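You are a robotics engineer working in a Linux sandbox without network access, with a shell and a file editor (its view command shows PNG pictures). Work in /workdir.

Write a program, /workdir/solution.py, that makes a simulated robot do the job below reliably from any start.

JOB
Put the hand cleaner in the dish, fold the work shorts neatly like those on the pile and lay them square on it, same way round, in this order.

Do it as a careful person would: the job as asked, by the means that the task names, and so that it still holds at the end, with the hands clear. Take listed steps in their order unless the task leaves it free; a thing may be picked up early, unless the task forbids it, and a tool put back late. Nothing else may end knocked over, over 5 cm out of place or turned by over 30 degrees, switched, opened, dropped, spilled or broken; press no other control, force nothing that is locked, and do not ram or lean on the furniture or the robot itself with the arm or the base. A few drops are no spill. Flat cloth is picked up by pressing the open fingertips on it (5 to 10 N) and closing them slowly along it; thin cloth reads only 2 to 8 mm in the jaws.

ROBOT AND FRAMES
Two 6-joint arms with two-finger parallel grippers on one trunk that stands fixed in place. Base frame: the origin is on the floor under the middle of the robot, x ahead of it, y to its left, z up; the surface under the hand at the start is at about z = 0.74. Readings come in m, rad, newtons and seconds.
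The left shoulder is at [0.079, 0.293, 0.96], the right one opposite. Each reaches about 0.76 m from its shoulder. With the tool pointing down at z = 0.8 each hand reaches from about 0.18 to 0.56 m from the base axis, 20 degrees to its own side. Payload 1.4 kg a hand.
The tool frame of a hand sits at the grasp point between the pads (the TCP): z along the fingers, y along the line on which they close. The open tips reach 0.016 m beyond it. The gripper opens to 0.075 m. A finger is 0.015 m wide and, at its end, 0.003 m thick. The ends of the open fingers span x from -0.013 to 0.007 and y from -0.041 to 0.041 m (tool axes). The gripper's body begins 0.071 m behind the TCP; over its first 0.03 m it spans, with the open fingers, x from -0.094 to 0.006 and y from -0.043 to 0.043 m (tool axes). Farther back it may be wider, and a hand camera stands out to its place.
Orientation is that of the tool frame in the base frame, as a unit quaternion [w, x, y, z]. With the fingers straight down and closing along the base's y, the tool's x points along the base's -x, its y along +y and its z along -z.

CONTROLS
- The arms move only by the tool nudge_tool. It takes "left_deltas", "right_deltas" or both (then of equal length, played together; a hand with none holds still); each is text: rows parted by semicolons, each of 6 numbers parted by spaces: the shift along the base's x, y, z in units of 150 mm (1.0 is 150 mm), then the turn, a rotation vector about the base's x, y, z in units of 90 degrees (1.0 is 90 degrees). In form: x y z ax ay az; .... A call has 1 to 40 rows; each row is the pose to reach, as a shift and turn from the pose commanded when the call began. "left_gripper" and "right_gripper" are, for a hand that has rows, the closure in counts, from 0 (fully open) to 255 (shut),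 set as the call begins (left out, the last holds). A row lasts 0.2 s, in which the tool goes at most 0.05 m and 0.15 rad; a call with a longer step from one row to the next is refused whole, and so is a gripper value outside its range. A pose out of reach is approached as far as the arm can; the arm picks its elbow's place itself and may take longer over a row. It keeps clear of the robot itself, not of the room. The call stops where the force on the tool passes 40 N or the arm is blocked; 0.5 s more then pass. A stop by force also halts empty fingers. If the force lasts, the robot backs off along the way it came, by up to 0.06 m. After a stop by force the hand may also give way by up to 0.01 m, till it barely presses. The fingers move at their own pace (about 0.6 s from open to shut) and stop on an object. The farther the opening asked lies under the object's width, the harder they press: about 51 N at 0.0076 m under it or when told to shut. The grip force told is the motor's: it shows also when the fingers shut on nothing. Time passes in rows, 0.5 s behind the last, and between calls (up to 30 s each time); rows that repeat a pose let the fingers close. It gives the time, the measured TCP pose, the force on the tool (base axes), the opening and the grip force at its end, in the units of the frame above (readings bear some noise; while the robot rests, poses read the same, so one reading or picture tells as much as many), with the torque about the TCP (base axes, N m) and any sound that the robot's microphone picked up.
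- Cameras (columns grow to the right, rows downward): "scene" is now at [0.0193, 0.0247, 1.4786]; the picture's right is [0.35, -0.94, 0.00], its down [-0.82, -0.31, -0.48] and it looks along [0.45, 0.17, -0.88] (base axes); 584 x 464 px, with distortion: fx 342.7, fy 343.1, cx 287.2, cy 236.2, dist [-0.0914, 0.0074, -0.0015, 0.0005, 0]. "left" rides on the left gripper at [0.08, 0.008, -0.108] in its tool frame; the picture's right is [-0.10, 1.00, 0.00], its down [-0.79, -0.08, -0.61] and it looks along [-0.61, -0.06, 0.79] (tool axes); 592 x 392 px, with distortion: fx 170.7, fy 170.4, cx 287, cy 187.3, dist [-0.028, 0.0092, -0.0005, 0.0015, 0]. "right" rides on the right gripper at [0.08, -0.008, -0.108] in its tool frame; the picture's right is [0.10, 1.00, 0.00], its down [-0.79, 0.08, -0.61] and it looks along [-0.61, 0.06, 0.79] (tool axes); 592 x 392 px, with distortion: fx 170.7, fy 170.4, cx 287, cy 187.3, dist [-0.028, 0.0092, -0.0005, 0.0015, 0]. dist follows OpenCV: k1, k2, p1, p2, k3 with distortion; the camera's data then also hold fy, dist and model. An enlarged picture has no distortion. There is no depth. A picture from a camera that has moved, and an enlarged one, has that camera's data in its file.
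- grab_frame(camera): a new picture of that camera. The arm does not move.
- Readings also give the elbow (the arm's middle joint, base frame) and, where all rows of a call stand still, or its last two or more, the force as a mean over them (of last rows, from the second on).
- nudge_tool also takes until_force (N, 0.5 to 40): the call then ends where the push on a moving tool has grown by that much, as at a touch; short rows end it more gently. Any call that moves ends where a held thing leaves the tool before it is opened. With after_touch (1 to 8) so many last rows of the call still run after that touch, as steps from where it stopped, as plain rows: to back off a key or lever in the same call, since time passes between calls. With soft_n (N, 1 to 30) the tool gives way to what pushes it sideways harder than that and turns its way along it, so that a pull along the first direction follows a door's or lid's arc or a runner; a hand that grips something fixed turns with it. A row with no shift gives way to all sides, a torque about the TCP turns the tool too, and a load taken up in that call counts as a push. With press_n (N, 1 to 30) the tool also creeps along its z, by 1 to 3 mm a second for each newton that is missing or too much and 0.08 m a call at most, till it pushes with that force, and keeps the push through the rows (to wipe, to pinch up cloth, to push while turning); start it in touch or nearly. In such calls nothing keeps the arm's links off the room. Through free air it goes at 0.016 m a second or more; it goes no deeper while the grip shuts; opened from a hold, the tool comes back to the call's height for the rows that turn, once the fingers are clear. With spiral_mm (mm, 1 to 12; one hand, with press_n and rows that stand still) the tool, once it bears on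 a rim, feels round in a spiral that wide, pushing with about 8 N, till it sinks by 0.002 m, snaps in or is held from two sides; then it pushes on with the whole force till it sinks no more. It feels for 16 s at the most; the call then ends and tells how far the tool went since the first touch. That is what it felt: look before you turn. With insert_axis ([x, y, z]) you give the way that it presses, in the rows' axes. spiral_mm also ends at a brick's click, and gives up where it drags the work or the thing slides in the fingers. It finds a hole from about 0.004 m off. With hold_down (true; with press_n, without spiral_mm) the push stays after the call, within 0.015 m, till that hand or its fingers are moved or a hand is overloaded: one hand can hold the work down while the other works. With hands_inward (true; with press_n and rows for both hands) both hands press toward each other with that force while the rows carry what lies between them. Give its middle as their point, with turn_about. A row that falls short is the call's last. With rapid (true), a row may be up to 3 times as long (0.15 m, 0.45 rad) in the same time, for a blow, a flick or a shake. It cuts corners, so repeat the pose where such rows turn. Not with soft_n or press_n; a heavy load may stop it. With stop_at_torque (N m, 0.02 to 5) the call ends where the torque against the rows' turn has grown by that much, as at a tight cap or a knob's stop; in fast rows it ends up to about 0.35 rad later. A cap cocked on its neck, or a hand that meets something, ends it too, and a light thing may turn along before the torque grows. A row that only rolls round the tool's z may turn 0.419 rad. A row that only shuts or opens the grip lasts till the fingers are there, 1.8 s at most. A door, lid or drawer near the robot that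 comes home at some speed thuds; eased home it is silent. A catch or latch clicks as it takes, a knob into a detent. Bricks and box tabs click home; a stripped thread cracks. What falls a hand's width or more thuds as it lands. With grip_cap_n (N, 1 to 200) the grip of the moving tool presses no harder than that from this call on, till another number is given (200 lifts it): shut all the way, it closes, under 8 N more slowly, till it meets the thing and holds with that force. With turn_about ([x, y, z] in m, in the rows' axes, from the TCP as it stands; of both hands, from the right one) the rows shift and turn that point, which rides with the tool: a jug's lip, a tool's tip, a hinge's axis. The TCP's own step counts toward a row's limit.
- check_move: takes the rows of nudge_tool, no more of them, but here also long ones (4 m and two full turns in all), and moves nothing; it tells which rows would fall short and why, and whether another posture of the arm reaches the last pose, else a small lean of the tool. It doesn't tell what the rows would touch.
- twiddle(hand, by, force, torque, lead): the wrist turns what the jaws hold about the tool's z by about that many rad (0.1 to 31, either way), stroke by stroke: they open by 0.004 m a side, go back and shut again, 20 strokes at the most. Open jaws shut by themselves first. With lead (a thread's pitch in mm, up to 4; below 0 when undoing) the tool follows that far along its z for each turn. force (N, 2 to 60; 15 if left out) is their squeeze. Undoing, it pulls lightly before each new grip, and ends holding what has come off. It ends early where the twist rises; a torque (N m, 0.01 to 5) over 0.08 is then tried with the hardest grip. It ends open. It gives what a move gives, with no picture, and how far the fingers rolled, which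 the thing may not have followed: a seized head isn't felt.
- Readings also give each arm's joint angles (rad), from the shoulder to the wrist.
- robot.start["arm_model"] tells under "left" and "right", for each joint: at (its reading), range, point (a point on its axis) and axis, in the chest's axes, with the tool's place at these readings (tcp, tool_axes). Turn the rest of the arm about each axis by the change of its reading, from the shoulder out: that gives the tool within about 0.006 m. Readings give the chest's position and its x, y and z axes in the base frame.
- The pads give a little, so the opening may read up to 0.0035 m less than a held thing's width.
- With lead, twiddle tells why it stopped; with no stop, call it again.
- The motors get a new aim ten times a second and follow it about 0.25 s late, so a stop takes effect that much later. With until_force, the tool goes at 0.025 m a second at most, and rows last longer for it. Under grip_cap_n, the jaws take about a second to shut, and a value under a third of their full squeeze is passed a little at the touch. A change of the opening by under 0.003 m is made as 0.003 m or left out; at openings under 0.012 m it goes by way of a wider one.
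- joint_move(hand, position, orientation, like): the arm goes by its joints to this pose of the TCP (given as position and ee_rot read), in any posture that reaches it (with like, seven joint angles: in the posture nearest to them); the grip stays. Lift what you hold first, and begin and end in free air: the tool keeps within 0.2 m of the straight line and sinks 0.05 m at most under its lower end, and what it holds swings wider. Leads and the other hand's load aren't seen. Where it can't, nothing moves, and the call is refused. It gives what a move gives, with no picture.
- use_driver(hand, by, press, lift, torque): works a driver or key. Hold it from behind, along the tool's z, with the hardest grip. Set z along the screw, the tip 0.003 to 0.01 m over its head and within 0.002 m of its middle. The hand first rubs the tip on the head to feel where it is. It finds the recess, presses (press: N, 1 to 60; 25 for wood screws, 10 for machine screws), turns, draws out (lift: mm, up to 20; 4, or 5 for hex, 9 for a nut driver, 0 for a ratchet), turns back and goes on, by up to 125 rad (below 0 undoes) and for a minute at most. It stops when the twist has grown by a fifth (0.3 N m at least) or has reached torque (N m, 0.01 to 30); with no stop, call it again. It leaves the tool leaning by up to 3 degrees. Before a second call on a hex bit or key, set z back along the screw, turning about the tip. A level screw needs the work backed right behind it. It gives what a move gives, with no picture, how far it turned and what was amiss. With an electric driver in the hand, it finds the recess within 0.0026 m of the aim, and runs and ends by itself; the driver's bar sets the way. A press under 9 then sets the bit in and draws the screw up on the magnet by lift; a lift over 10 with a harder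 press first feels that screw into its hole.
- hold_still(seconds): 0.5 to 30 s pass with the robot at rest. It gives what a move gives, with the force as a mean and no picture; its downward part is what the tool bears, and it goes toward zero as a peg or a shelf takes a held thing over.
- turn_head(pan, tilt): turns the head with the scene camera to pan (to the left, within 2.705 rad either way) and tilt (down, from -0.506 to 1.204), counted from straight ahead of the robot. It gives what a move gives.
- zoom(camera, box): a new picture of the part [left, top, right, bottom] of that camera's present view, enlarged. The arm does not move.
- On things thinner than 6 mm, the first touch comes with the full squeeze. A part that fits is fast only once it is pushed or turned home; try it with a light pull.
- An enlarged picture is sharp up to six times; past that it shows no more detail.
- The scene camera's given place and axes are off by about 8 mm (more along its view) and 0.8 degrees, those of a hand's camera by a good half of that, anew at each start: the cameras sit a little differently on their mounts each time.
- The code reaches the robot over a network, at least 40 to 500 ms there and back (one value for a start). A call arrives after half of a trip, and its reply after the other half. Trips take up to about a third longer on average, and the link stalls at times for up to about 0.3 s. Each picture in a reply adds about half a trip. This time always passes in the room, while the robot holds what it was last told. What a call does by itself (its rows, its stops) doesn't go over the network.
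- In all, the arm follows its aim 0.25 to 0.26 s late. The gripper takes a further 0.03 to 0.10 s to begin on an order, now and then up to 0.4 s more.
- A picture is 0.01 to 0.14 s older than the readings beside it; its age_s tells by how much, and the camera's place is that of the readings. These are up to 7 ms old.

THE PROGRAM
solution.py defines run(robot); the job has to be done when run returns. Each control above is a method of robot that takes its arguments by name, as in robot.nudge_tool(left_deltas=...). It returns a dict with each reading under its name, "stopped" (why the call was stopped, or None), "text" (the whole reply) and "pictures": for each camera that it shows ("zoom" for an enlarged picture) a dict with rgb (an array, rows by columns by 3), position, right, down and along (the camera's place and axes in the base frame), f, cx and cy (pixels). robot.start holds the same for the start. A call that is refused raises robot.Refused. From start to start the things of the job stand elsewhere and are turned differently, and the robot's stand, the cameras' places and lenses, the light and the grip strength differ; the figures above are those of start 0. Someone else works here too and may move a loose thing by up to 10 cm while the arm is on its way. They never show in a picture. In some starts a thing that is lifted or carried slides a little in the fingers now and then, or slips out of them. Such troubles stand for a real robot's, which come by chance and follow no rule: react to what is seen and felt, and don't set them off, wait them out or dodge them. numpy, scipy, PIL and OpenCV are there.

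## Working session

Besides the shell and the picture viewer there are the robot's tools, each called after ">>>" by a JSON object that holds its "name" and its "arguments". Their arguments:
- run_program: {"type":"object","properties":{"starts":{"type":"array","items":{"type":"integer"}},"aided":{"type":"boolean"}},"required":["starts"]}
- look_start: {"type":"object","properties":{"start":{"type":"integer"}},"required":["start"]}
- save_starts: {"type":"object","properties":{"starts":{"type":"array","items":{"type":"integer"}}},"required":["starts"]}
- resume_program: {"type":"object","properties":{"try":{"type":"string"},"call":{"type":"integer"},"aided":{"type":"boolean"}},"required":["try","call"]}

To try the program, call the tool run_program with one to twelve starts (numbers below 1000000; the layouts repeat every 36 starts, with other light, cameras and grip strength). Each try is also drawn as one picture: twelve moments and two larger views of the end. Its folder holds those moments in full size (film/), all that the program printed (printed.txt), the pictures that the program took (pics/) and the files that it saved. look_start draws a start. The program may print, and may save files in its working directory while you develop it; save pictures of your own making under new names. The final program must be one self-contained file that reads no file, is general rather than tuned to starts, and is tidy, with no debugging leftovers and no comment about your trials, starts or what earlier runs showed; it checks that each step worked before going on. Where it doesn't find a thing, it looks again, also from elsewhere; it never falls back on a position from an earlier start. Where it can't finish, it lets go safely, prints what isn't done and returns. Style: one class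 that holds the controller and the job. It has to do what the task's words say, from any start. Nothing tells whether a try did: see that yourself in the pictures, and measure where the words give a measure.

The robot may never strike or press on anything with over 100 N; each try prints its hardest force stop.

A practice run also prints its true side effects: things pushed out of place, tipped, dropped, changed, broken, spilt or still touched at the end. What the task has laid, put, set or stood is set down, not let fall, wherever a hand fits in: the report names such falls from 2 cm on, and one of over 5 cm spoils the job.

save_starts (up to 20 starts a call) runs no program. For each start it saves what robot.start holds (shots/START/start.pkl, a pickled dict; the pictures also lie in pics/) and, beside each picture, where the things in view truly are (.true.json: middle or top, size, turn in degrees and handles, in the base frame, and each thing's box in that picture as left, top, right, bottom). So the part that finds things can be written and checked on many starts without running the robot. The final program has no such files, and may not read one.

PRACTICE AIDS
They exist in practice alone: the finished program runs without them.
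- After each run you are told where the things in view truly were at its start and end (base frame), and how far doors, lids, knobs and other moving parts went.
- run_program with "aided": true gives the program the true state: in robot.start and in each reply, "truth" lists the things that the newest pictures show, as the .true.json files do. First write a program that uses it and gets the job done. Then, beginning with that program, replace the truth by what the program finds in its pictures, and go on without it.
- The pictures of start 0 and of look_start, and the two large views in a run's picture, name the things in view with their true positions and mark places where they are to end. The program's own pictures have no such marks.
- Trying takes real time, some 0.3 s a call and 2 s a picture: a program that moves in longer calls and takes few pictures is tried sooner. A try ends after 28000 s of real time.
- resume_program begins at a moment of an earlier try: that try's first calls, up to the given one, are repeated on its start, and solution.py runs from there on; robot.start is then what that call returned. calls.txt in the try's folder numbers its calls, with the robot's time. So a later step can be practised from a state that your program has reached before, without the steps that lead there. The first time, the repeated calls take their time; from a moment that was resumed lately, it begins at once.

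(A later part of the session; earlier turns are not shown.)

```bash
cd /workdir; cat src/*.py | sed -n 1,520p
```

```text
"""Put the hand cleaner in the dish, then fold the work shorts and lay them on the pile."""
import re

import cv2
import numpy as np
from scipy import ndimage, optimize
from scipy.spatial.transform import Rotation

HANDS = ("left", "right")
UP = np.array([0.0, 0.0, 1.0])
RING = np.array([[np.cos(angle), np.sin(angle), 0] for angle in np.radians(np.arange(0, 360, 15))])
JOINTS = [0, 1, 3, 4, 5, 6]     # the entries of the joint readings that move
TIP = 0.016                     # from the TCP to the fingertips
WIDE = 0.075                    # the widest opening

TABLE = 0.74
CLOTH_TOP = TABLE + 0.004
PILE_TOP = TABLE + 0.032
DISH_FLOOR, DISH_RIM = TABLE + 0.004, TABLE + 0.02
DISH_HALF = np.array([0.055, 0.05])
JAR_RADIUS, JAR_HEIGHT = 0.0265, 0.052
JAR_GRIP = 0.036                # the height above its foot at which the hand cleaner is held

# The left half of the flat shorts: (from the hem, from the centre line), crotch first.
HALF = np.array([[191, 0], [179, 12], [158, 18], [0, 35], [0, 317], [167, 303], [192, 287], [248, 281],
                 [300, 267], [348, 249], [398, 226], [445, 200], [485, 197], [481, 150], [481, 0]]) / 1000
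OUTLINE = np.r_[HALF, HALF[-2:0:-1] * [1, -1]]
LENGTH = 0.481
FOLDED_LENGTH, FOLDED_WIDTH = 0.272, 0.317
HALVED_WAIST = 0.188            # the width of the waistband once the shorts are halved
FLIP_AT = 0.07                  # how far from the hem the left half is taken to be turned over
BESIDE = 0.004                  # how far beside that half's edge the outer finger is set
FOLD_AT = 0.21                  # how far from the hem the shorts are folded across
FOLD_ROLL = 0.012               # the width that the round of the lengthwise fold takes up
ONE_PLY, TWO_PLIES, FOUR_PLIES = 0.001, 0.0029, 0.0047      # the least openings of fingers that hold these

# Top views of the table: the x of each row and the y of each column.
CELL = 0.002
GRID = np.dstack(np.meshgrid(np.arange(0.08, 0.96, CELL), np.arange(-0.70, 0.82, CELL), indexing="ij"))


class Job:
    """Controller and job. A pose is (fingertip place, tool axes); a frame is (x, y, yaw) on the table."""

    def __init__(self, robot):
        self.robot = robot
        self.state = robot.start
        self.arms = {hand: self.read_arm(robot.start, hand) for hand in HANDS}
        self.shift = {hand: np.zeros(3) for hand in HANDS}      # true fingertip place less the one read
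        self.skew = {hand: np.eye(3) for hand in HANDS}         # true tool axes in those read
        self.mount = {hand: None for hand in HANDS}             # error of the hand camera's place, tool axes
        self.head_error = np.zeros(6)                           # turn and shift of the scene camera
        self.scene = None                                       # the last picture of the scene camera
        self.shorts = self.pile = None                          # frames
        self.jar = self.dish = None
        self.shorts_mask = self.pile_mask = self.hidden = None  # top views
        self.landmarks = []
        self.crease = 0.0                                       # the v of the lengthwise fold in the shorts' frame
        self.across = {}                                        # the hands' errors where they pinch the second fold
        self.grips = {}                                         # the (u, v) of the shorts that each hand holds
        for hand in HANDS:
            self.fit_mount(hand, self.prepare(robot.start["pictures"][hand]))

    # ---------------------------------------------------------------- geometry

    @staticmethod
    def turn(vector):
        return cv2.Rodrigues(np.array(vector, float))[0]

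    @staticmethod
    def between(first, second):
        """The rotation vector that takes the first axes to the second."""
        return Rotation.from_matrix(second @ first.T).as_rotvec()

    @staticmethod
    def attitude(heading, pitch=0.0, lean=0.0):
        """Tool axes from degrees: fingers down, closing across the heading, then pitched along it and leant left."""
        return Rotation.from_euler("ZXY", [heading, lean, -pitch], degrees=True).as_matrix() @ np.diag([-1.0, 1, -1])

    @staticmethod
    def along(heading):
        return np.array([np.cos(np.radians(heading)), np.sin(np.radians(heading)), 0.0])

    def spot(self, frame, u, v, z):
        """The place that lies u along and v to the left in a frame."""
        return np.array([frame[0], frame[1], z]) + u * self.along(frame[2]) + v * self.along(frame[2] + 90)

    def local(self, frame, points):
        """The (u, v) of places in a frame."""
        axes = np.array([self.along(frame[2])[:2], self.along(frame[2] + 90)[:2]])
        return (points[..., :2] - frame[:2]) @ axes.T

    def shifted(self, frame, u, v=0.0, turn=0.0):
        return np.r_[self.spot(frame, u, v, 0)[:2], frame[2] + turn]

    def bearing(self, hand, place):
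        """Direction in degrees and distance of a place from an arm's base."""
        x, y = place[:2] - self.arms[hand]["point"][0, :2]
        return np.degrees(np.arctan2(y, x)), np.hypot(x, y)

    # -------------------------------------------------------------- kinematics

    @staticmethod
    def read_arm(start, hand):
        model, chest = start["arm_model"][hand], np.array(start["chest position"])
        arm = {key: np.array(model[key])[JOINTS] for key in ("at", "range", "point", "axis")}
        arm["point"] += chest
        arm["axis"] /= np.linalg.norm(arm["axis"], axis=1)[:, None]
        arm["range"] += [0.09, -0.09]
        arm["range"][2] = 0.7, 2.75     # the elbow stays short of stretched and of folded
        arm["axes"] = Rotation.from_matrix(np.array(model["tool_axes"]).T).as_matrix()
        arm["tip"] = np.array(model["tcp"]) + chest + TIP * arm["axes"][:, 2]
        return arm

    def forward(self, hand, joints):
        """Fingertip place, tool axes and Jacobian at these joint angles."""
        arm = self.arms[hand]
        turn, shift, points, axes = np.eye(3), np.zeros(3), [], []
        for point, axis, change in zip(arm["point"], arm["axis"], joints - arm["at"]):
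            points.append(turn @ point + shift)
            axes.append(turn @ axis)
            step = self.turn(axis * change)
            shift = shift + turn @ (point - step @ point)
            turn = turn @ step
        tip = turn @ arm["tip"] + shift
        return tip, turn @ arm["axes"], np.c_[np.cross(axes, tip - points), axes].T

    def nearest(self, hand, pose, joints):
        """The pose in reach that keeps the fingertips' place and gives up least of the attitude, and its joints."""
        low, high = self.arms[hand]["range"].T
        weight = np.array([50.0, 50, 50, 1, 1, 1])

        def errors(joints):
            tip, axes, _ = self.forward(hand, joints)
            return weight * np.r_[tip - pose[0], self.between(pose[1], axes)]

        joints = optimize.least_squares(errors, np.clip(joints, low + 0.01, high - 0.01),
                                        lambda joints: weight[:, None] * self.forward(hand, joints)[2],
                                        (low, high), ftol=1e-5, xtol=1e-4, max_nfev=100).x
        return self.forward(hand, joints)[:2], joints

    # ------------------------------------------------------------------ motion

    def read_pose(self, hand):
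        w, x, y, z = self.state[hand + "_ee_rot"]
        axes = Rotation.from_quat([x, y, z, w]).as_matrix()
        return np.array(self.state[hand + "_position"]) + TIP * axes[:, 2], axes

    def pose(self, hand):
        """Where the hand is believed to be: its readings with what its camera last showed of their error."""
        tip, axes = self.read_pose(hand)
        return tip + self.shift[hand], axes @ self.skew[hand]

    def opening(self, hand):
        return self.state[hand + "_opening"]

    def subdivide(self, paths, step, angle):
        """Paths of equal length, from their second pose on, in steps no longer than these."""
        rows = {hand: [] for hand in paths}
        for legs in zip(*(zip(path, path[1:]) for path in paths.values())):
            turns = [self.between(a[1], b[1]) for a, b in legs]
            lengths = [np.linalg.norm(b[0] - a[0]) / step for a, b in legs]
            count = int(max(lengths + [np.linalg.norm(turn) / angle for turn in turns])) + 1
            for hand, (a, b), turn in zip(paths, legs, turns):
                rows[hand] += [(a[0] + t * (b[0] - a[0]), self.turn(t * turn) @ a[1])
                               for t in np.arange(1, count + 1) / count]
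        return rows

    def feasible(self, hand, path):
        joints = np.array(self.state[hand + "_joint angles"])[JOINTS]
        poses = []
        for pose in path:
            pose, joints = self.nearest(hand, pose, joints)
            poses.append(pose)
        return poses

    def as_read(self, hand, pose):
        return pose[0] - self.shift[hand], pose[1] @ self.skew[hand].T

    def deltas(self, rows):
        """The rows of a call. They count from the pose that is read, so the arm's present sag is carried along."""
        texts = {}
        for hand, poses in rows.items():
            start, start_axes = self.read_pose(hand)
            deltas = [np.r_[(tip - start - TIP * (axes - start_axes)[:, 2]) / 0.15,
                            self.between(start_axes, axes) / (np.pi / 2)] for tip, axes in poses]
            texts[hand + "_deltas"] = "; ".join(" ".join("%.5f" % v for v in row) for row in deltas)
        return texts

    def send(self, rows, opening=None, **options):
        if opening is not None:
            options.update({hand + "_gripper": int(255 * (1 - opening / WIDE)) for hand in rows})
        self.state = self.robot.nudge_tool(**self.deltas(rows), **options)

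    def meets_body(self, goals):
        """Whether the robot's body is in the way of these poses, with a little room to spare."""
        rows = {hand: self.feasible(hand, [self.as_read(hand, (tip - [0.004, 0, 0], axes))])
                for hand, (tip, axes) in goals.items()}
        return "body" in self.robot.check_move(**self.deltas(rows))["text"]

    def move(self, goals, speed=0.22, opening=None):
        """Take the hands together through their poses (one, or a list), at m/s. True if they came through."""
        paths = {}
        for hand, goal in goals.items():
            poses = goal if isinstance(goal, list) else [goal]
            paths[hand] = [self.read_pose(hand)] + [self.as_read(hand, pose) for pose in poses]
        step = 0.2 * speed
        paths = {hand: self.feasible(hand, path) for hand, path in self.subdivide(paths, step, 0.14).items()}
        for _ in range(6):
            rows = self.subdivide({hand: [self.read_pose(hand)] + path for hand, path in paths.items()}, 0.047, 0.147)
            self.send({hand: poses[:40] for hand, poses in rows.items()}, opening)
            if self.state["stopped"]:
                return False
            short = re.search(r"out of reach.*?row (\d+)", self.state["text"])
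            paths = {hand: poses[int(short.group(1)) if short else 40:] for hand, poses in rows.items()}
            if not all(paths.values()):
                return not short
        return False

    def miss(self, hand, goal):
        """How far the hand is from the nearest pose in reach; a turn counts as the way of a point 0.12 m off."""
        goal = self.feasible(hand, [self.as_read(hand, goal)])[0]
        tip, axes = self.read_pose(hand)
        return max(np.linalg.norm(goal[0] - tip), 0.12 * np.linalg.norm(self.between(axes, goal[1])))

    def settle(self, goals, within=0.003):
        """Work off what friction and sag leave between the hands and their poses."""
        for _ in range(4):
            goals = {hand: goal for hand, goal in goals.items() if self.miss(hand, goal) > within}
            if not goals or not self.move(goals, 0.1):
                break

    def stay(self, hands, rows, opening=None, **options):
        self.send({hand: [self.read_pose(hand)] * rows for hand in hands}, opening, **options)

    def rise(self, hands, height, speed=0.15, opening=None):
        return self.move({hand: (self.pose(hand)[0] + height * UP, self.pose(hand)[1]) for hand in hands},
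                         speed, opening)

    def park(self, hands=HANDS):
        """Lift the hands out of the scene camera's way; one that the robot's body holds up first goes ahead."""
        for _ in range(3):
            goals = {}
            for hand in hands:
                side = 1 if hand == "left" else -1
                tip, axes = self.pose(hand)
                if tip[2] < 1.12 or side * tip[1] < 0.3:
                    first = np.array([np.clip(tip[0], 0.33, 0.55), tip[1], max(tip[2], 0.88)])
                    goals[hand] = [(first, axes), (np.array([0.38, 0.31 * side, 1.02]), self.attitude(0, 30)),
                                   (np.array([0.40, 0.35 * side, 1.2]), self.attitude(8 * side, 70))]
            if not goals or self.move(goals):
                return
            self.move({hand: (self.pose(hand)[0] + [0.05, 0, 0], self.pose(hand)[1]) for hand in goals}, 0.1)

    # ------------------------------------------------------------------ vision

    def prepare(self, picture):
        """A picture with its blueness (tint, 0 on what is grey or overexposed) and brightness."""
        view = {key: np.array(value) if isinstance(value, list) else value for key, value in picture.items()}
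        smooth = cv2.GaussianBlur(view["rgb"].astype(np.float32), (0, 0), 0.6)
        tint, light = np.log((smooth[..., 2] + 10) / (smooth[..., 0] + 10)), smooth.mean(2)
        grey = tint[(light > min(100, np.percentile(light, 70))) & (tint < 0.06)]
        unclipped = np.interp(smooth.min(2), [195, 235], [1, 0])
        view.update(tint=unclipped * (tint - (np.median(grey) if grey.size else 0)), light=light)
        return view

    @staticmethod
    def moved(view, turn, shift, about):
        axes = {key: turn @ view[key] for key in ("right", "down", "along")}
        return dict(view, position=about + shift + turn @ (view["position"] - about), **axes)

    @staticmethod
    def lens(view):
        return np.array([[view["f"], 0, view["cx"]], [0, view["fy"], view["cy"]], [0, 0, 1]]), view["dist"]

    @staticmethod
    def project(view, points):
        offset = points - view["position"]
        depth = np.maximum(offset @ view["along"], 1e-3)
        x, y = (np.clip(offset @ view[axis] / depth, -2.4, 2.4) for axis in ("right", "down"))
        k1, k2, p1, p2, k3 = view["dist"]
        r = x * x + y * y
        gain = 1 + r * (k1 + r * (k2 + r * k3))
        return np.stack([view["cx"] + view["f"] * (x * gain + 2 * p1 * x * y + p2 * (r + 2 * x * x)),
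                         view["cy"] + view["fy"] * (y * gain + 2 * p2 * x * y + p1 * (r + 2 * y * y))], -1)

    def rays(self, view, pixels):
        flat = cv2.undistortPoints(np.array(pixels, float).reshape(-1, 1, 2), *self.lens(view))[:, 0]
        return flat[:, :1] * view["right"] + flat[:, 1:] * view["down"] + view["along"]

    @staticmethod
    def land(origin, rays, z):
        return origin + rays * (z - origin[2]) / np.minimum(rays[:, 2:], -1e-3)

    def top_view(self, view, image, z):
        pixels = self.project(view, np.dstack([GRID, np.full(GRID.shape[:2], z)])).astype(np.float32)
        return cv2.remap(image.astype(np.float32), pixels[..., 0], pixels[..., 1], cv2.INTER_LINEAR)

    @staticmethod
    def lookup(field, points):
        cells = np.moveaxis((points[..., :2] - GRID[0, 0]) / CELL, -1, 0)
        return ndimage.map_coordinates(field, cells, order=1, mode="nearest")

    @staticmethod
    def distances(mask):
        """The distance from a mask's rim, negative within it."""
        outside, inside = ndimage.distance_transform_edt(~mask), ndimage.distance_transform_edt(mask)
        return CELL * np.where(mask, 0.5 - inside, outside - 0.5)

    @staticmethod
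    def off_polygon(polygon, points):
        """The distance from a clockwise polygon, negative within it."""
        sides, offsets = np.roll(polygon, -1, 0) - polygon, points[:, None] - polygon
        share = np.clip((offsets * sides).sum(-1) / (sides * sides).sum(-1), 0, 1)
        gaps = np.linalg.norm(offsets - share[..., None] * sides, axis=-1)
        side, each = gaps.argmin(1), np.arange(len(points))
        cross = sides[side, 0] * offsets[each, side, 1] - sides[side, 1] * offsets[each, side, 0]
        return gaps[each, side] * np.sign(cross)

    @staticmethod
    def blobs(mask, least):
        """The connected parts of a mask, largest first."""
        labels, _ = ndimage.label(mask)
        sizes = np.bincount(labels.ravel())
        return [labels == k for k in np.argsort(-sizes) if k and sizes[k] >= least]

    @staticmethod
    def blue(view):
        return ndimage.binary_opening((view["tint"] > 0.18) & (view["light"] > 30), iterations=2)

    def cloth_edges(self, view):
        """Rays to where blue cloth ends against the bright table."""
        level = view["tint"] - 0.17
        bright = ndimage.maximum_filter(np.where(level < -0.08, view["light"], 0), 5)
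        wanted = ndimage.binary_dilation(self.blue(view), iterations=2) & (bright > 0.55 * np.percentile(bright, 95))
        pixels = []
        for down, right in ((0, 1), (1, 0)):
            here, there = level[:-1, :-1], np.roll(level, (-down, -right), (0, 1))[:-1, :-1]
            row, column = np.nonzero((here * there < 0) & wanted[:-1, :-1])
            share = here[row, column] / (here - there)[row, column]
            pixels.append(np.c_[column + share * right, row + share * down])
        pixels = np.concatenate(pixels)
        return self.rays(view, pixels) if len(pixels) else np.zeros((0, 3))

    def look(self):
        """A new, corrected picture of the scene camera."""
        view = self.prepare(self.robot.grab_frame(camera="scene")["pictures"]["scene"])
        self.scene = self.moved(view, self.turn(self.head_error[:3]), self.head_error[3:], view["position"])
        return self.scene

    def find_flat_shorts(self):
        """Fit the shorts' outline. Till they are handled, it also shows the scene camera's error in tilt and height."""
        view = self.scene
        doubt, slack = (0.02, 0.008) if self.grips else (1, 0.003)
        parts = self.blobs(self.top_view(view, self.blue(view), CLOTH_TOP) > 0.5, 0.15 / CELL ** 2)
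        if not parts:
            return False
        rays = self.cloth_edges(view)
        rays = rays[self.lookup(self.distances(parts[0]), self.land(view["position"], rays, CLOTH_TOP)) < 0.01][::3]

        def misses(x):
            points = self.land(view["position"] + x[3:6], rays @ self.turn(x[:3]).T, CLOTH_TOP)
            return self.off_polygon(OUTLINE, self.local(x[6:9], points)) - x[9]

        centre = GRID[parts[0]].mean(0)
        x = min((np.r_[np.zeros(6), centre - 0.22 * self.along(yaw)[:2], yaw, 0] for yaw in range(-180, 180, 10)),
                key=lambda guess: np.minimum(np.abs(misses(guess)), 0.05).sum())
        for noise in (0.02, 0.002):
            x = optimize.least_squares(
                lambda x: np.r_[np.arcsinh(misses(x) / noise), x[:6] / np.repeat([0.014, 0.009], 3) / doubt,
                                x[9] / 0.0005], x, x_scale=[0.01] * 8 + [1, 0.001]).x
        if np.percentile(np.abs(misses(x)), 70) > slack:
            return False
        self.shorts = x[6:9]
        self.head_error += x[:6]
        self.scene = self.moved(view, self.turn(x[:3]), x[3:6], view["position"])
        return True

    def find_pile(self):
        """The frame of the pile's top garment: its near left corner, and the way to its waistband."""
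        cloth = self.blue(self.scene) | ndimage.binary_dilation(self.orange(self.scene))
        low, high = (self.top_view(self.scene, cloth, z) > 0.5 for z in (CLOTH_TOP, PILE_TOP))
        flat = self.local(self.shorts, GRID)
        flat = (flat[..., 0] > -0.02) & (np.abs(flat[..., 1]) < self.half_width(flat[..., 0]) + 0.008)
        parts = [part for part in self.blobs(low & high & ~flat, 0.04 / CELL ** 2) if part.sum() < 0.11 / CELL ** 2]
        if not parts:
            return False
        footprint = ndimage.binary_fill_holes(parts[0])
        columns = np.nonzero(footprint.any(0))[0]
        columns = columns[int(0.5 * len(columns)):int(0.9 * len(columns))]
        far = GRID[len(GRID) - 1 - footprint[::-1, columns].argmax(0), columns]
        yaw = -np.degrees(np.arctan(np.polyfit(far[:, 1], far[:, 0], 1)[0]))
        frame = np.r_[far.mean(0), yaw]
        u, v = self.local(frame, GRID[footprint]).T
        self.pile = np.r_[self.spot(frame, -FOLDED_LENGTH + 0.004, v[np.abs(u + 0.1) < 0.05].max(), 0)[:2], yaw]
        self.pile_mask = footprint
        return True

    def over_pile(self, place, margin):
        return self.pile_mask is not None and self.lookup(self.distances(self.pile_mask), place[None])[0] < margin

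    @staticmethod
    def half_width(u):
        return np.interp(u, HALF[4:-2, 0], HALF[4:-2, 1])

    def line_image(self, view, scale):
        """The sharp edges of grey things, each as the cosine and sine of twice its direction; shadows drop out."""
        light = ndimage.gaussian_filter(view["light"], scale - 1)
        down, right = np.gradient(light / np.percentile(light, 90))
        steep = np.hypot(down, right)
        sharp = np.clip((steep - ndimage.grey_opening(steep, int(5 * scale))) * scale / 0.02, 0, 1)
        sharp[ndimage.binary_dilation(self.blue(view) | self.orange(view), iterations=3)] = 0
        twice = 2 * np.arctan2(right, -down)
        return np.dstack([sharp * np.cos(twice), sharp * np.sin(twice)]).astype(np.float32)

    def find_dish(self, view, near, spread):
        """The dish's floor as (x, y, z, tilt about x and y, yaw): where its model lies best on the edges seen.

        It is sought within a spread about a guess, and at each quarter turn of that.
        """
        outward = np.array([[1, 0], [0, 1], [-1, 0], [0, -1]])
        square = outward[:, None] + np.linspace(-0.8, 0.8, 7)[:, None] * outward[:, None, ::-1]
        model = np.array([np.dstack([square * (DISH_HALF - inset), np.full((4, 7), z - DISH_FLOOR)])
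                          for inset, z in ((0.001, DISH_RIM), (0.001, TABLE), (0.007, DISH_FLOOR + 0.002))])

        def scores(x, lines):
            axes = (Rotation.from_rotvec(x[:, 3:] * [1, 1, 0]) * Rotation.from_rotvec(x[:, 3:] * [0, 0, 1])).as_matrix()
            pixels = self.project(view, x[:, None, :3] + model.reshape(-1, 3) @ axes.transpose(0, 2, 1))
            seen = cv2.remap(lines, pixels.astype(np.float32), None, cv2.INTER_LINEAR).reshape(-1, 3, 4, 7, 2).mean(3)
            way = (pixels[:, 6::7] - pixels[:, ::7]).reshape(-1, 3, 4, 2)
            twice = 2 * np.arctan2(way[..., 1], way[..., 0])
            rim, foot, floor = np.moveaxis(seen[..., 0] * np.cos(twice) + seen[..., 1] * np.sin(twice), 1, 0)
            facing = ((view["position"] - x[:, :3])[:, None] @ axes[..., :2] @ outward.T)[:, 0] > 0.05
            sides = np.sqrt(np.maximum(rim + np.where(facing, foot, floor), 0) / 2 + 0.01)
            edge_on = np.maximum(np.cos(twice[:, 0] - np.roll(twice[:, 0], 1, 1)).mean(1) - 0.4, 0)
            return sides.mean(1) - edge_on - ((x - near) / spread) ** 2 @ [0.04, 0.04, 0.02, 0.01, 0.01, 0]

        random, pixel = np.random.default_rng(0), np.linalg.norm(near[:3] - view["position"]) / view["f"]
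        lines = np.mean([self.line_image(view, scale) for scale in (1, np.clip(0.002 / pixel, 1, 2.2))], 0)
        x = near + random.uniform(-1, 1, (30000, 6)) * spread
        x[:, 5] += np.pi / 2 * random.integers(4, size=len(x))
        for step in np.geomspace(0.007, 0.0007, 14):
            x = x[np.argsort(-scores(x, cv2.GaussianBlur(lines, (0, 0), 0.5 + 0.6 * step / pixel)))[:200]]
            noise = step * np.r_[1, 1, np.multiply([35, 80, 80], spread[2:5]), 20]
            x = np.r_[x, np.repeat(x, 12, 0) + noise * random.normal(size=(2400, 6))]
        return x[0] if scores(x[:1], lines)[0] > 0.63 else None

    @staticmethod
    def orange(view):
        return ndimage.binary_opening(view["tint"] < np.where(view["rgb"][..., 0] > 235, -0.25, -0.55))

    def find_jar(self, view, z, slack):
        """The foot of the hand cleaner, from its orange outline; its height is z, give or take slack."""
        parts = [part for part in self.blobs(self.orange(view), 60)[:4] if np.percentile(view["tint"][part], 25)
                 < np.interp(np.median(view["light"][part]), [30, 150], [-0.85, -0.6])]
        if not parts:
            return None
        pixels = np.argwhere(parts[0])[:, ::-1]
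        model = np.r_[JAR_RADIUS * RING, (JAR_RADIUS + 0.001) * RING + JAR_HEIGHT * UP]
        ray = self.rays(view, pixels.mean(0))[0]
        guess = view["position"] + ray * view["f"] * 0.055 / np.sqrt(len(pixels)) - JAR_HEIGHT / 2 * UP
        extents = (pixels @ RING[:, :2].T).max(0) + 0.3
        return optimize.least_squares(
            lambda foot: np.r_[np.arcsinh((self.project(view, foot + model) @ RING[:, :2].T).max(0) - extents),
                               3 * (foot[2] - z) / slack], guess, x_scale=0.01).x

    def fit_mount(self, hand, view):
        """Learn the error of a hand camera's place from where it shows the open fingertips."""
        tip, axes = self.read_pose(hand)
        ends = np.array([tip + axes @ [0.007, side * (self.opening(hand) / 2 + 0.0025), 0] for side in (-1, 1)])
        dark = (np.abs(view["tint"] + 0.1) < 0.3) & (view["light"] < 0.55 * np.percentile(view["light"], 92))
        seen = []
        for u, v in self.project(view, ends).round().astype(int):
            window = ndimage.binary_opening(dark[v - 20:v + 31, u - 20:u + 21], np.ones((2, 2)))
            parts = [np.nonzero(part) for part in self.blobs(window, 30) if part[-1].any() and not part[0].any()]
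            wedges = [(row, column) for row, column in parts if np.ptp(column[row <= row.min() + 8]) < 14]
            if not wedges:
                return
            row, column = wedges[0]
            seen.append([column[row <= row.min() + 2].mean() + u - 20, row.min() + v - 20.5])
        fit = optimize.least_squares(lambda x: np.r_[(self.project(view, ends - axes @ x) - seen).ravel(), x / 0.005],
                                     np.zeros(3), x_scale=0.01)
        if fit.cost < 8:
            self.mount[hand] = fit.x

    def peer(self, hand):
        """A new picture of a hand's camera, placed where that hand is believed to be."""
        view = self.prepare(self.robot.grab_frame(camera=hand)["pictures"][hand])
        if self.mount[hand] is None and self.opening(hand) > 0.07:
            self.fit_mount(hand, view)
        tip, axes = self.read_pose(hand)
        if self.mount[hand] is not None:
            view["position"] = view["position"] + axes @ self.mount[hand]
        return self.moved(view, axes @ self.skew[hand] @ axes.T, self.shift[hand], tip)

    def map_cloth(self, thickness):
        """Note the outlines of the pile and of the shorts, as thick as given, for the hands to find their way by."""
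        blue = self.blue(self.scene)
        levels = (CLOTH_TOP, CLOTH_TOP + thickness)
        shorts = np.all([self.top_view(self.scene, blue, z) > 0.5 for z in levels], 0)
        shorts &= ~ndimage.binary_dilation(self.pile_mask, iterations=8)
        self.shorts_mask = (self.blobs(shorts, 1) or [shorts])[0]
        self.landmarks = [(self.distances(self.shorts_mask), levels),
                          (self.distances(self.pile_mask), (CLOTH_TOP, PILE_TOP - 0.004))]
        light = self.top_view(self.scene, np.where(blue, 255, self.scene["light"]), CLOTH_TOP)
        self.hidden = ndimage.binary_dilation((light < 0.5 * np.percentile(light[light < 250], 90))
                                              & (GRID[..., 0] < 0.24), iterations=8).astype(float)

    def locate(self, hand):
        """Find where a hand truly is, by laying the cloth's edges in its picture on those of the scene camera."""
        view = self.peer(hand)
        tip, axes = self.pose(hand)
        lever, rays = view["position"] - tip, self.cloth_edges(view)
        points = self.land(view["position"], rays, CLOTH_TOP)
        ranges = np.linalg.norm(points - view["position"], axis=1)
        keep = np.nonzero((ranges < 0.55) & (self.lookup(self.hidden, points) < 0.5))[0]
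        if len(keep) < 60:
            return False
        keep = keep[::1 + len(keep) // 300]
        rays, noise = rays[keep], 0.001 + 0.005 * ranges[keep] ** 2 / (view["position"][2] - TABLE)
```

```bash
cd /workdir; cat src/*.py | sed -n 520,800p
```

```text
        rays, noise = rays[keep], 0.001 + 0.005 * ranges[keep] ** 2 / (view["position"][2] - TABLE)

        def misses(x):
            turn = self.turn(x[:3])
            origin, turned = tip + x[3:] + turn @ lever, rays @ turn.T
            return np.min([self.lookup(field, self.land(origin, turned, z))
                           for field, levels in self.landmarks for z in levels], 0) / noise

        def cost(x, blur):
            lost = misses(x) / blur
            return np.r_[0.3 * np.sign(lost) * np.sqrt(np.log1p(lost ** 2)), x[:3] / 0.06, x[3:5] / 0.015,
                         (x[5] + self.shift[hand][2]) / 0.004]

        fits = []
        for roll, pitch in ((0, 0), (0.07, 0), (-0.07, 0), (0, 0.07), (0, -0.07)):
            x = np.r_[roll, pitch, np.zeros(4)]
            for blur in (8, 3, 1):
                x = optimize.least_squares(cost, x, args=(blur,), x_scale=[0.05] * 3 + [0.01] * 3, max_nfev=25).x
            fits.append((np.mean(np.abs(misses(x)) < 2), x))
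            if fits[-1][0] > 0.92:
                break
        share, x = min(fits, key=lambda fit: np.sum(cost(fit[1], 1) ** 2))
        if share < 0.7:
            return False
        self.shift[hand] = self.shift[hand] + x[3:]
        self.skew[hand] = self.read_pose(hand)[1].T @ self.turn(x[:3]) @ axes
        return True


    def survey(self, *finders):
        """Find the flat shorts, the pile and what else is sought, turning the head further where they don't show."""
        self.park()
        for pan, tilt in ((0.08, 1.1), (0.28, 1.1), (-0.12, 1.1), (0.1, 0.9)):
            self.state = self.robot.turn_head(pan=pan, tilt=tilt)
            if not self.grips:
                self.head_error = np.zeros(6)
            self.look()
            if all(find() for find in (self.find_flat_shorts, self.find_pile, *finders)):
                self.map_cloth(0)
                return True
        return False

    def cloth_has_moved(self):
        """Whether the scene camera now shows cloth where its last picture showed none."""
        before = ndimage.binary_dilation(self.blue(self.scene), iterations=4)
        return (self.blue(self.look()) & ~before).sum() > 500

    def sides(self, frame, mask, u):
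        """The v of a mask's left and right rim at each u of a frame, and nan where it has none."""
        v = np.arange(0.4, -0.45, -CELL)
        inside = self.lookup(mask.astype(float), np.array([self.spot(frame, each, v[:, None], 0) for each in u])) > 0.5
        rims = np.array([v[inside.argmax(1)], v[::-1][inside[:, ::-1].argmax(1)]])
        return np.where(inside.any(1), rims, np.nan)

    def find_waist_rims(self):
        """The v of the waistband's left and right end while the left half is being turned over, or None."""
        view = self.look()
        u, v = np.moveaxis(self.local(self.shorts, GRID), -1, 0)
        cloth = self.top_view(view, self.blue(view), CLOTH_TOP + 0.008) > 0.5
        parts = self.blobs(cloth & (u > 0.36) & (u < 0.55) & (np.abs(v + 0.08) < 0.2), 0.008 / CELL ** 2)
        if not parts:
            return None
        left, right = self.sides(self.shorts, parts[0], np.percentile(u[parts[0]], 95) - [0.02, 0.03]).mean(1)
        return (left, right) if 0.17 < left - right < 0.27 else None

    def find_halved_shorts(self):
        """Fit the lower half of the shorts anew, which slides but hardly turns, and find the crease near v = 0."""
        self.look()
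        self.find_pile()
        self.map_cloth(0.012)
        if self.shorts_mask.sum() < 0.08 / CELL ** 2:
            return False
        points = self.land(self.scene["position"], self.cloth_edges(self.scene), CLOTH_TOP)
        points = points[self.lookup(self.landmarks[0][0], points) < 0.008]
        middle = self.local(self.shorts, GRID[self.shorts_mask]).mean(0)
        frame = self.shifted(self.shorts, middle[0] - 0.227, middle[1] + 0.143)
        points = points[self.local(frame, points)[:, 1] < -0.14]
        for noise in (0.02, 0.002):
            frame = optimize.least_squares(
                lambda x: np.arcsinh(self.off_polygon(OUTLINE, self.local(x, points)) / noise), frame,
                x_scale=[0.01, 0.01, 1], loss="cauchy").x
        if abs(frame[2] - self.shorts[2]) < 5:
            frame = self.shifted(self.shifted(frame, FOLD_AT, -0.2, self.shorts[2] - frame[2]), -FOLD_AT, 0.2)
        u = np.arange(0.23, 0.44, 0.02)
        crease = self.sides(frame, self.shorts_mask, u)[0] + FOLD_ROLL
        if not np.all(np.abs(crease) < 0.06):
            return False
        self.shorts, self.crease = frame, np.polyval(np.polyfit(u, crease, 1), FOLD_AT)
        return True

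    def find_overhang(self):
        """How far the waistband's ends lie beyond the pile's far edge, and the shorts left of its middle, or None."""
        view = self.look()
        top, hem = (self.top_view(view, self.blue(view), PILE_TOP + z) > 0.5 for z in (0.023, 0.006))
        across = np.arange(0.025, 0.15, 0.005)
        far = self.sides(self.shifted(self.pile, 0, 0, -90), top, across)[0]
        if not np.all(far > 0.24):
            return None
        ends = np.polyval(np.polyfit(across, far, 1), [0, HALVED_WAIST])
        left = self.sides(self.pile, top, [ends[0] - 0.008])[0, 0]
        right = np.nanmin(self.sides(self.pile, hem, np.arange(0.12, 0.26, 0.004))[1])
        aside = (left + right + FOLDED_WIDTH) / 2
        return ends - FOLDED_LENGTH + 0.006, aside if 0.28 < left - right < 0.36 else 0

    # ------------------------------------------------------------------- cloth

    @staticmethod
    def above(goals, height):
        return {hand: (tip + height * UP, axes) for hand, (tip, axes) in goals.items()}

    def approach(self, goals):
        """Bring the open hands from their parking places to above these poses."""
        paths = {}
        for hand, (tip, axes) in goals.items():
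            side = 1 if hand == "left" else -1
            paths[hand] = [(tip + [0.03, 0.02 * side, 0.13], axes), (tip + 0.06 * UP, axes)]
            if self.pose(hand)[0][2] > 1.1:
                paths[hand].insert(0, (np.array([0.38, 0.32 * side, 1.0]), self.attitude(0, 25)))
        self.move(paths, opening=WIDE)

    def gauge(self, goals):
        """The errors of the hands' readings at these poses, as their cameras show them over the flat shorts."""
        self.approach(goals)
        for hand in goals:
            self.locate(hand)
        self.rise(goals, 0.06)
        return {hand: (self.shift[hand], self.skew[hand]) for hand in goals}

    def recall(self, errors):
        for hand, (shift, skew) in errors.items():
            self.shift[hand], self.skew[hand] = shift, skew

    def pinch(self, goals, opening, force, even=False):
        """Press the open fingertips on the cloth, close them along it and lift it a little.

        A pressed arm strains outwards. For an even draw from both sides it is held back, and the fingers go slowly.
        """
        press = dict(press_n=force, insert_axis=[0, 0, -1])
        self.move(self.above(goals, 0.016), 0.12, opening)
        self.settle(self.above(goals, 0.014))
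        self.grips.update({hand: self.local(self.shorts, self.pose(hand)[0]) for hand in goals})
        self.move({hand: [(tip - 0.003 * UP, axes),
                          (tip - 0.0012 * force * (UP + even * self.along(self.bearing(hand, tip)[0])), axes)]
                   for hand, (tip, axes) in goals.items()}, 0.04)
        self.stay(goals, 3, **press)
        if even:
            self.stay(goals, 8, 0.0, grip_cap_n=7, **press)
        self.stay(goals, 2, 0.0, grip_cap_n=200, **press)
        if min(self.state[hand + "_grip_force"] for hand in goals) < 25:
            self.stay(goals, 2, 0.0, grip_cap_n=45)
        self.rise(goals, 0.03, 0.1)

    def holds(self, hands, least=ONE_PLY):
        return all(self.opening(hand) > least for hand in hands)

    def let_go(self, hands):
        """Open the fingers a little, draw them out of the cloth lengthwise and lift them. True if they came clear."""
        self.stay(hands, 2, 0.028)
        poses = {hand: self.pose(hand) for hand in hands}
        for ahead in (0, 0.015, 0.035):
            self.move({hand: [(tip - 0.045 * axes[:, 2] + rise, axes) for rise in ([ahead, 0, 0], [0.04, 0, 0.04])]
                       for hand, (tip, axes) in poses.items()}, 0.12)
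            if all(self.pose(hand)[0][2] > tip[2] + 0.045 for hand, (tip, _) in poses.items()):
                return True
        return False

    def hem_pose(self, u, v, z, lean=30):
        """A pose of the left hand over the leg: its camera clear of the robot, and leant as far as reach allows."""
        place = self.spot(self.shorts, u, v, z)
        lean = min(lean, np.interp(self.bearing("left", place)[1], [0.35, 0.58], [30, -21]))
        return place, self.attitude(self.shorts[2], np.interp(place[0], [0.2, 0.3], [-30, 0]), lean)

    def turn_over(self, start, end, errors):
        """Peel the left half over by its hem corner, low and in a bow towards the waist, so that this rolls along.

        The waist lags behind; drawing the corner back towards the robot brings it over as far as is wanted.
        """
        bow = [self.hem_pose(FLIP_AT + 0.1 * np.sin(angle), start * np.cos(angle),
                             TABLE + 0.017 + 0.075 * np.sin(angle), min(30, 38 * angle))
               for angle in np.radians([30, 45, 60, 90, 120, 140])]
        self.move({"left": bow}, 0.15)
        self.recall(errors)
        u, lower_rim = FLIP_AT + 0.018, None
        for _ in range(4):
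            goal = {"left": self.hem_pose(u, end, TABLE + 0.06)}
            self.move(goal, 0.1)
            self.settle(goal, 0.005)
            rims = self.find_waist_rims()
            if rims is None:
                lag = u - FLIP_AT + 0.012
            else:
                lower_rim = lower_rim or rims[1]
                lag = 2 * (rims[0] - lower_rim - HALVED_WAIST)
            if lag < 0.012 or not self.holds(["left"]):
                break
            u = max(u - min((lag - 0.006) / 1.3, 0.025), FLIP_AT - 0.04)
        self.unroll_hem(u, end)

    def unroll_hem(self, u, v):
        """Give the cloth slack, open the fingers a little and draw them off outwards, which lays the held edge flat."""
        slack = {"left": self.hem_pose(u, v + 0.015, TABLE + 0.027)}
        self.move(slack, 0.08)
        self.settle(slack, 0.005)
        self.stay(slack, 2, 0.028)
        self.move({"left": [self.hem_pose(u + ahead, v - out, TABLE + height) for ahead, out, height in (
            (0, 0.035, 0.038), (0, 0.052, 0.08), (0.05, 0.052, 0.11))]}, 0.08)

    def halve_shorts(self):
        """Lay the left half of the shorts on the right one."""
        for opening, least in ((0.05, TWO_PLIES), (0.056, ONE_PLY), (0.06, ONE_PLY), (0.06, ONE_PLY)):
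            width = self.half_width(FLIP_AT)
            end = opening - 0.002 - width
            landing = self.gauge({"left": self.hem_pose(0.1, end, CLOTH_TOP + 0.01)})
            self.shift["right"] = self.shift["left"]
            self.across = self.gauge(self.fold_grips())
            self.park(["right"])
            edge = self.sides(self.shorts, self.shorts_mask, [FLIP_AT])[0, 0]
            middle = (edge if abs(edge - width) > 0.004 else width) + BESIDE - opening / 2
            grip = {"left": (self.spot(self.shorts, FLIP_AT, middle, CLOTH_TOP), self.attitude(self.shorts[2]))}
            self.approach(grip)
            if not self.cloth_has_moved():
                self.locate("left")
                self.pinch(grip, opening, 12)
                if self.holds(grip, least):
                    bunched = np.interp(self.opening("left"), [0.005, 0.009], [0, 0.012])
                    self.turn_over(middle, end - bunched, landing)
                    self.park()
                    if self.find_halved_shorts():
                        return True
                else:
                    self.move(self.above(grip, 0.012), 0.1)
                    self.stay(grip, 2, opening)
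                    self.rise(grip, 0.06)
            if not self.survey():
                break
        return False

    def fold_grips(self):
        """The poses in which the hands pinch the halved shorts where they are to be folded across.

        The left arm strains ahead as it presses, the more the straighter it points; a skew makes up for that.
        """
        left, right = max(self.crease, -0.005) - 0.04, max(0, 1.4 * self.crease - 0.006) - 0.258
        skew = np.interp(self.spot(self.shorts, FOLD_AT, 0, 0)[1], [0.15, 0.35], [0.003, 0.007])
        left, right = (self.spot(self.shorts, FOLD_AT + u, v, CLOTH_TOP + 0.006)
                       for u, v in ((skew, left), (-skew, right)))
        stretch = np.interp(self.bearing("right", right)[1], [0.53, 0.59], [0, -28])
        return {"left": (left, self.attitude(self.shorts[2] - 90, 8, -1.5)),
                "right": (right, self.attitude(self.shorts[2] - 90, stretch, -1.5))}

    def take_fold(self):
        """Pinch all plies of the halved shorts with both hands."""
        self.recall(self.across)
        for _ in range(4):
            goals = self.fold_grips()
            self.approach(goals)
            if not self.cloth_has_moved():
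                break
            self.park()
            if not self.find_halved_shorts():
                return False
        for force in (15, 17, 19):
            self.pinch(goals, WIDE, force, even=True)
            self.rise(goals, 0.03, 0.1)
            goals = {hand: (tip + 0.006 * self.along(self.shorts[2] + 90) * (hand == "right"), axes)
                     for hand, (tip, axes) in goals.items() if not self.holds([hand], FOUR_PLIES)}
            if not goals:
                return True
            self.move(self.above(goals, 0.016), 0.1)
        return False

    def span(self, frame, z, lean, pitches):
        """Poses in which the hands hold the fold along a frame's v axis: taut, but not pulling against each other."""
        way = self.pose("left")[0] - self.pose("right")[0]
        whole, present = self.grips["left"][1] - self.grips["right"][1] + 0.004, np.linalg.norm(way)
        pull = min(-way @ self.state["left_ft_force"], way @ self.state["right_ft_force"]) / present
        apart = np.clip(present + np.clip(0.001 * (5 - pull), -0.01, 0.004), whole - 0.04, whole)
        goals = {}
        for hand, v, pitch in zip(HANDS, (0, apart), pitches):
            height = self.pose(hand)[0][2]      # a hand that rests just over its height is not forced down
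            place = self.spot(frame, 0, self.grips["left"][1] - v, height if 0 < height - z < 0.02 else z)
```

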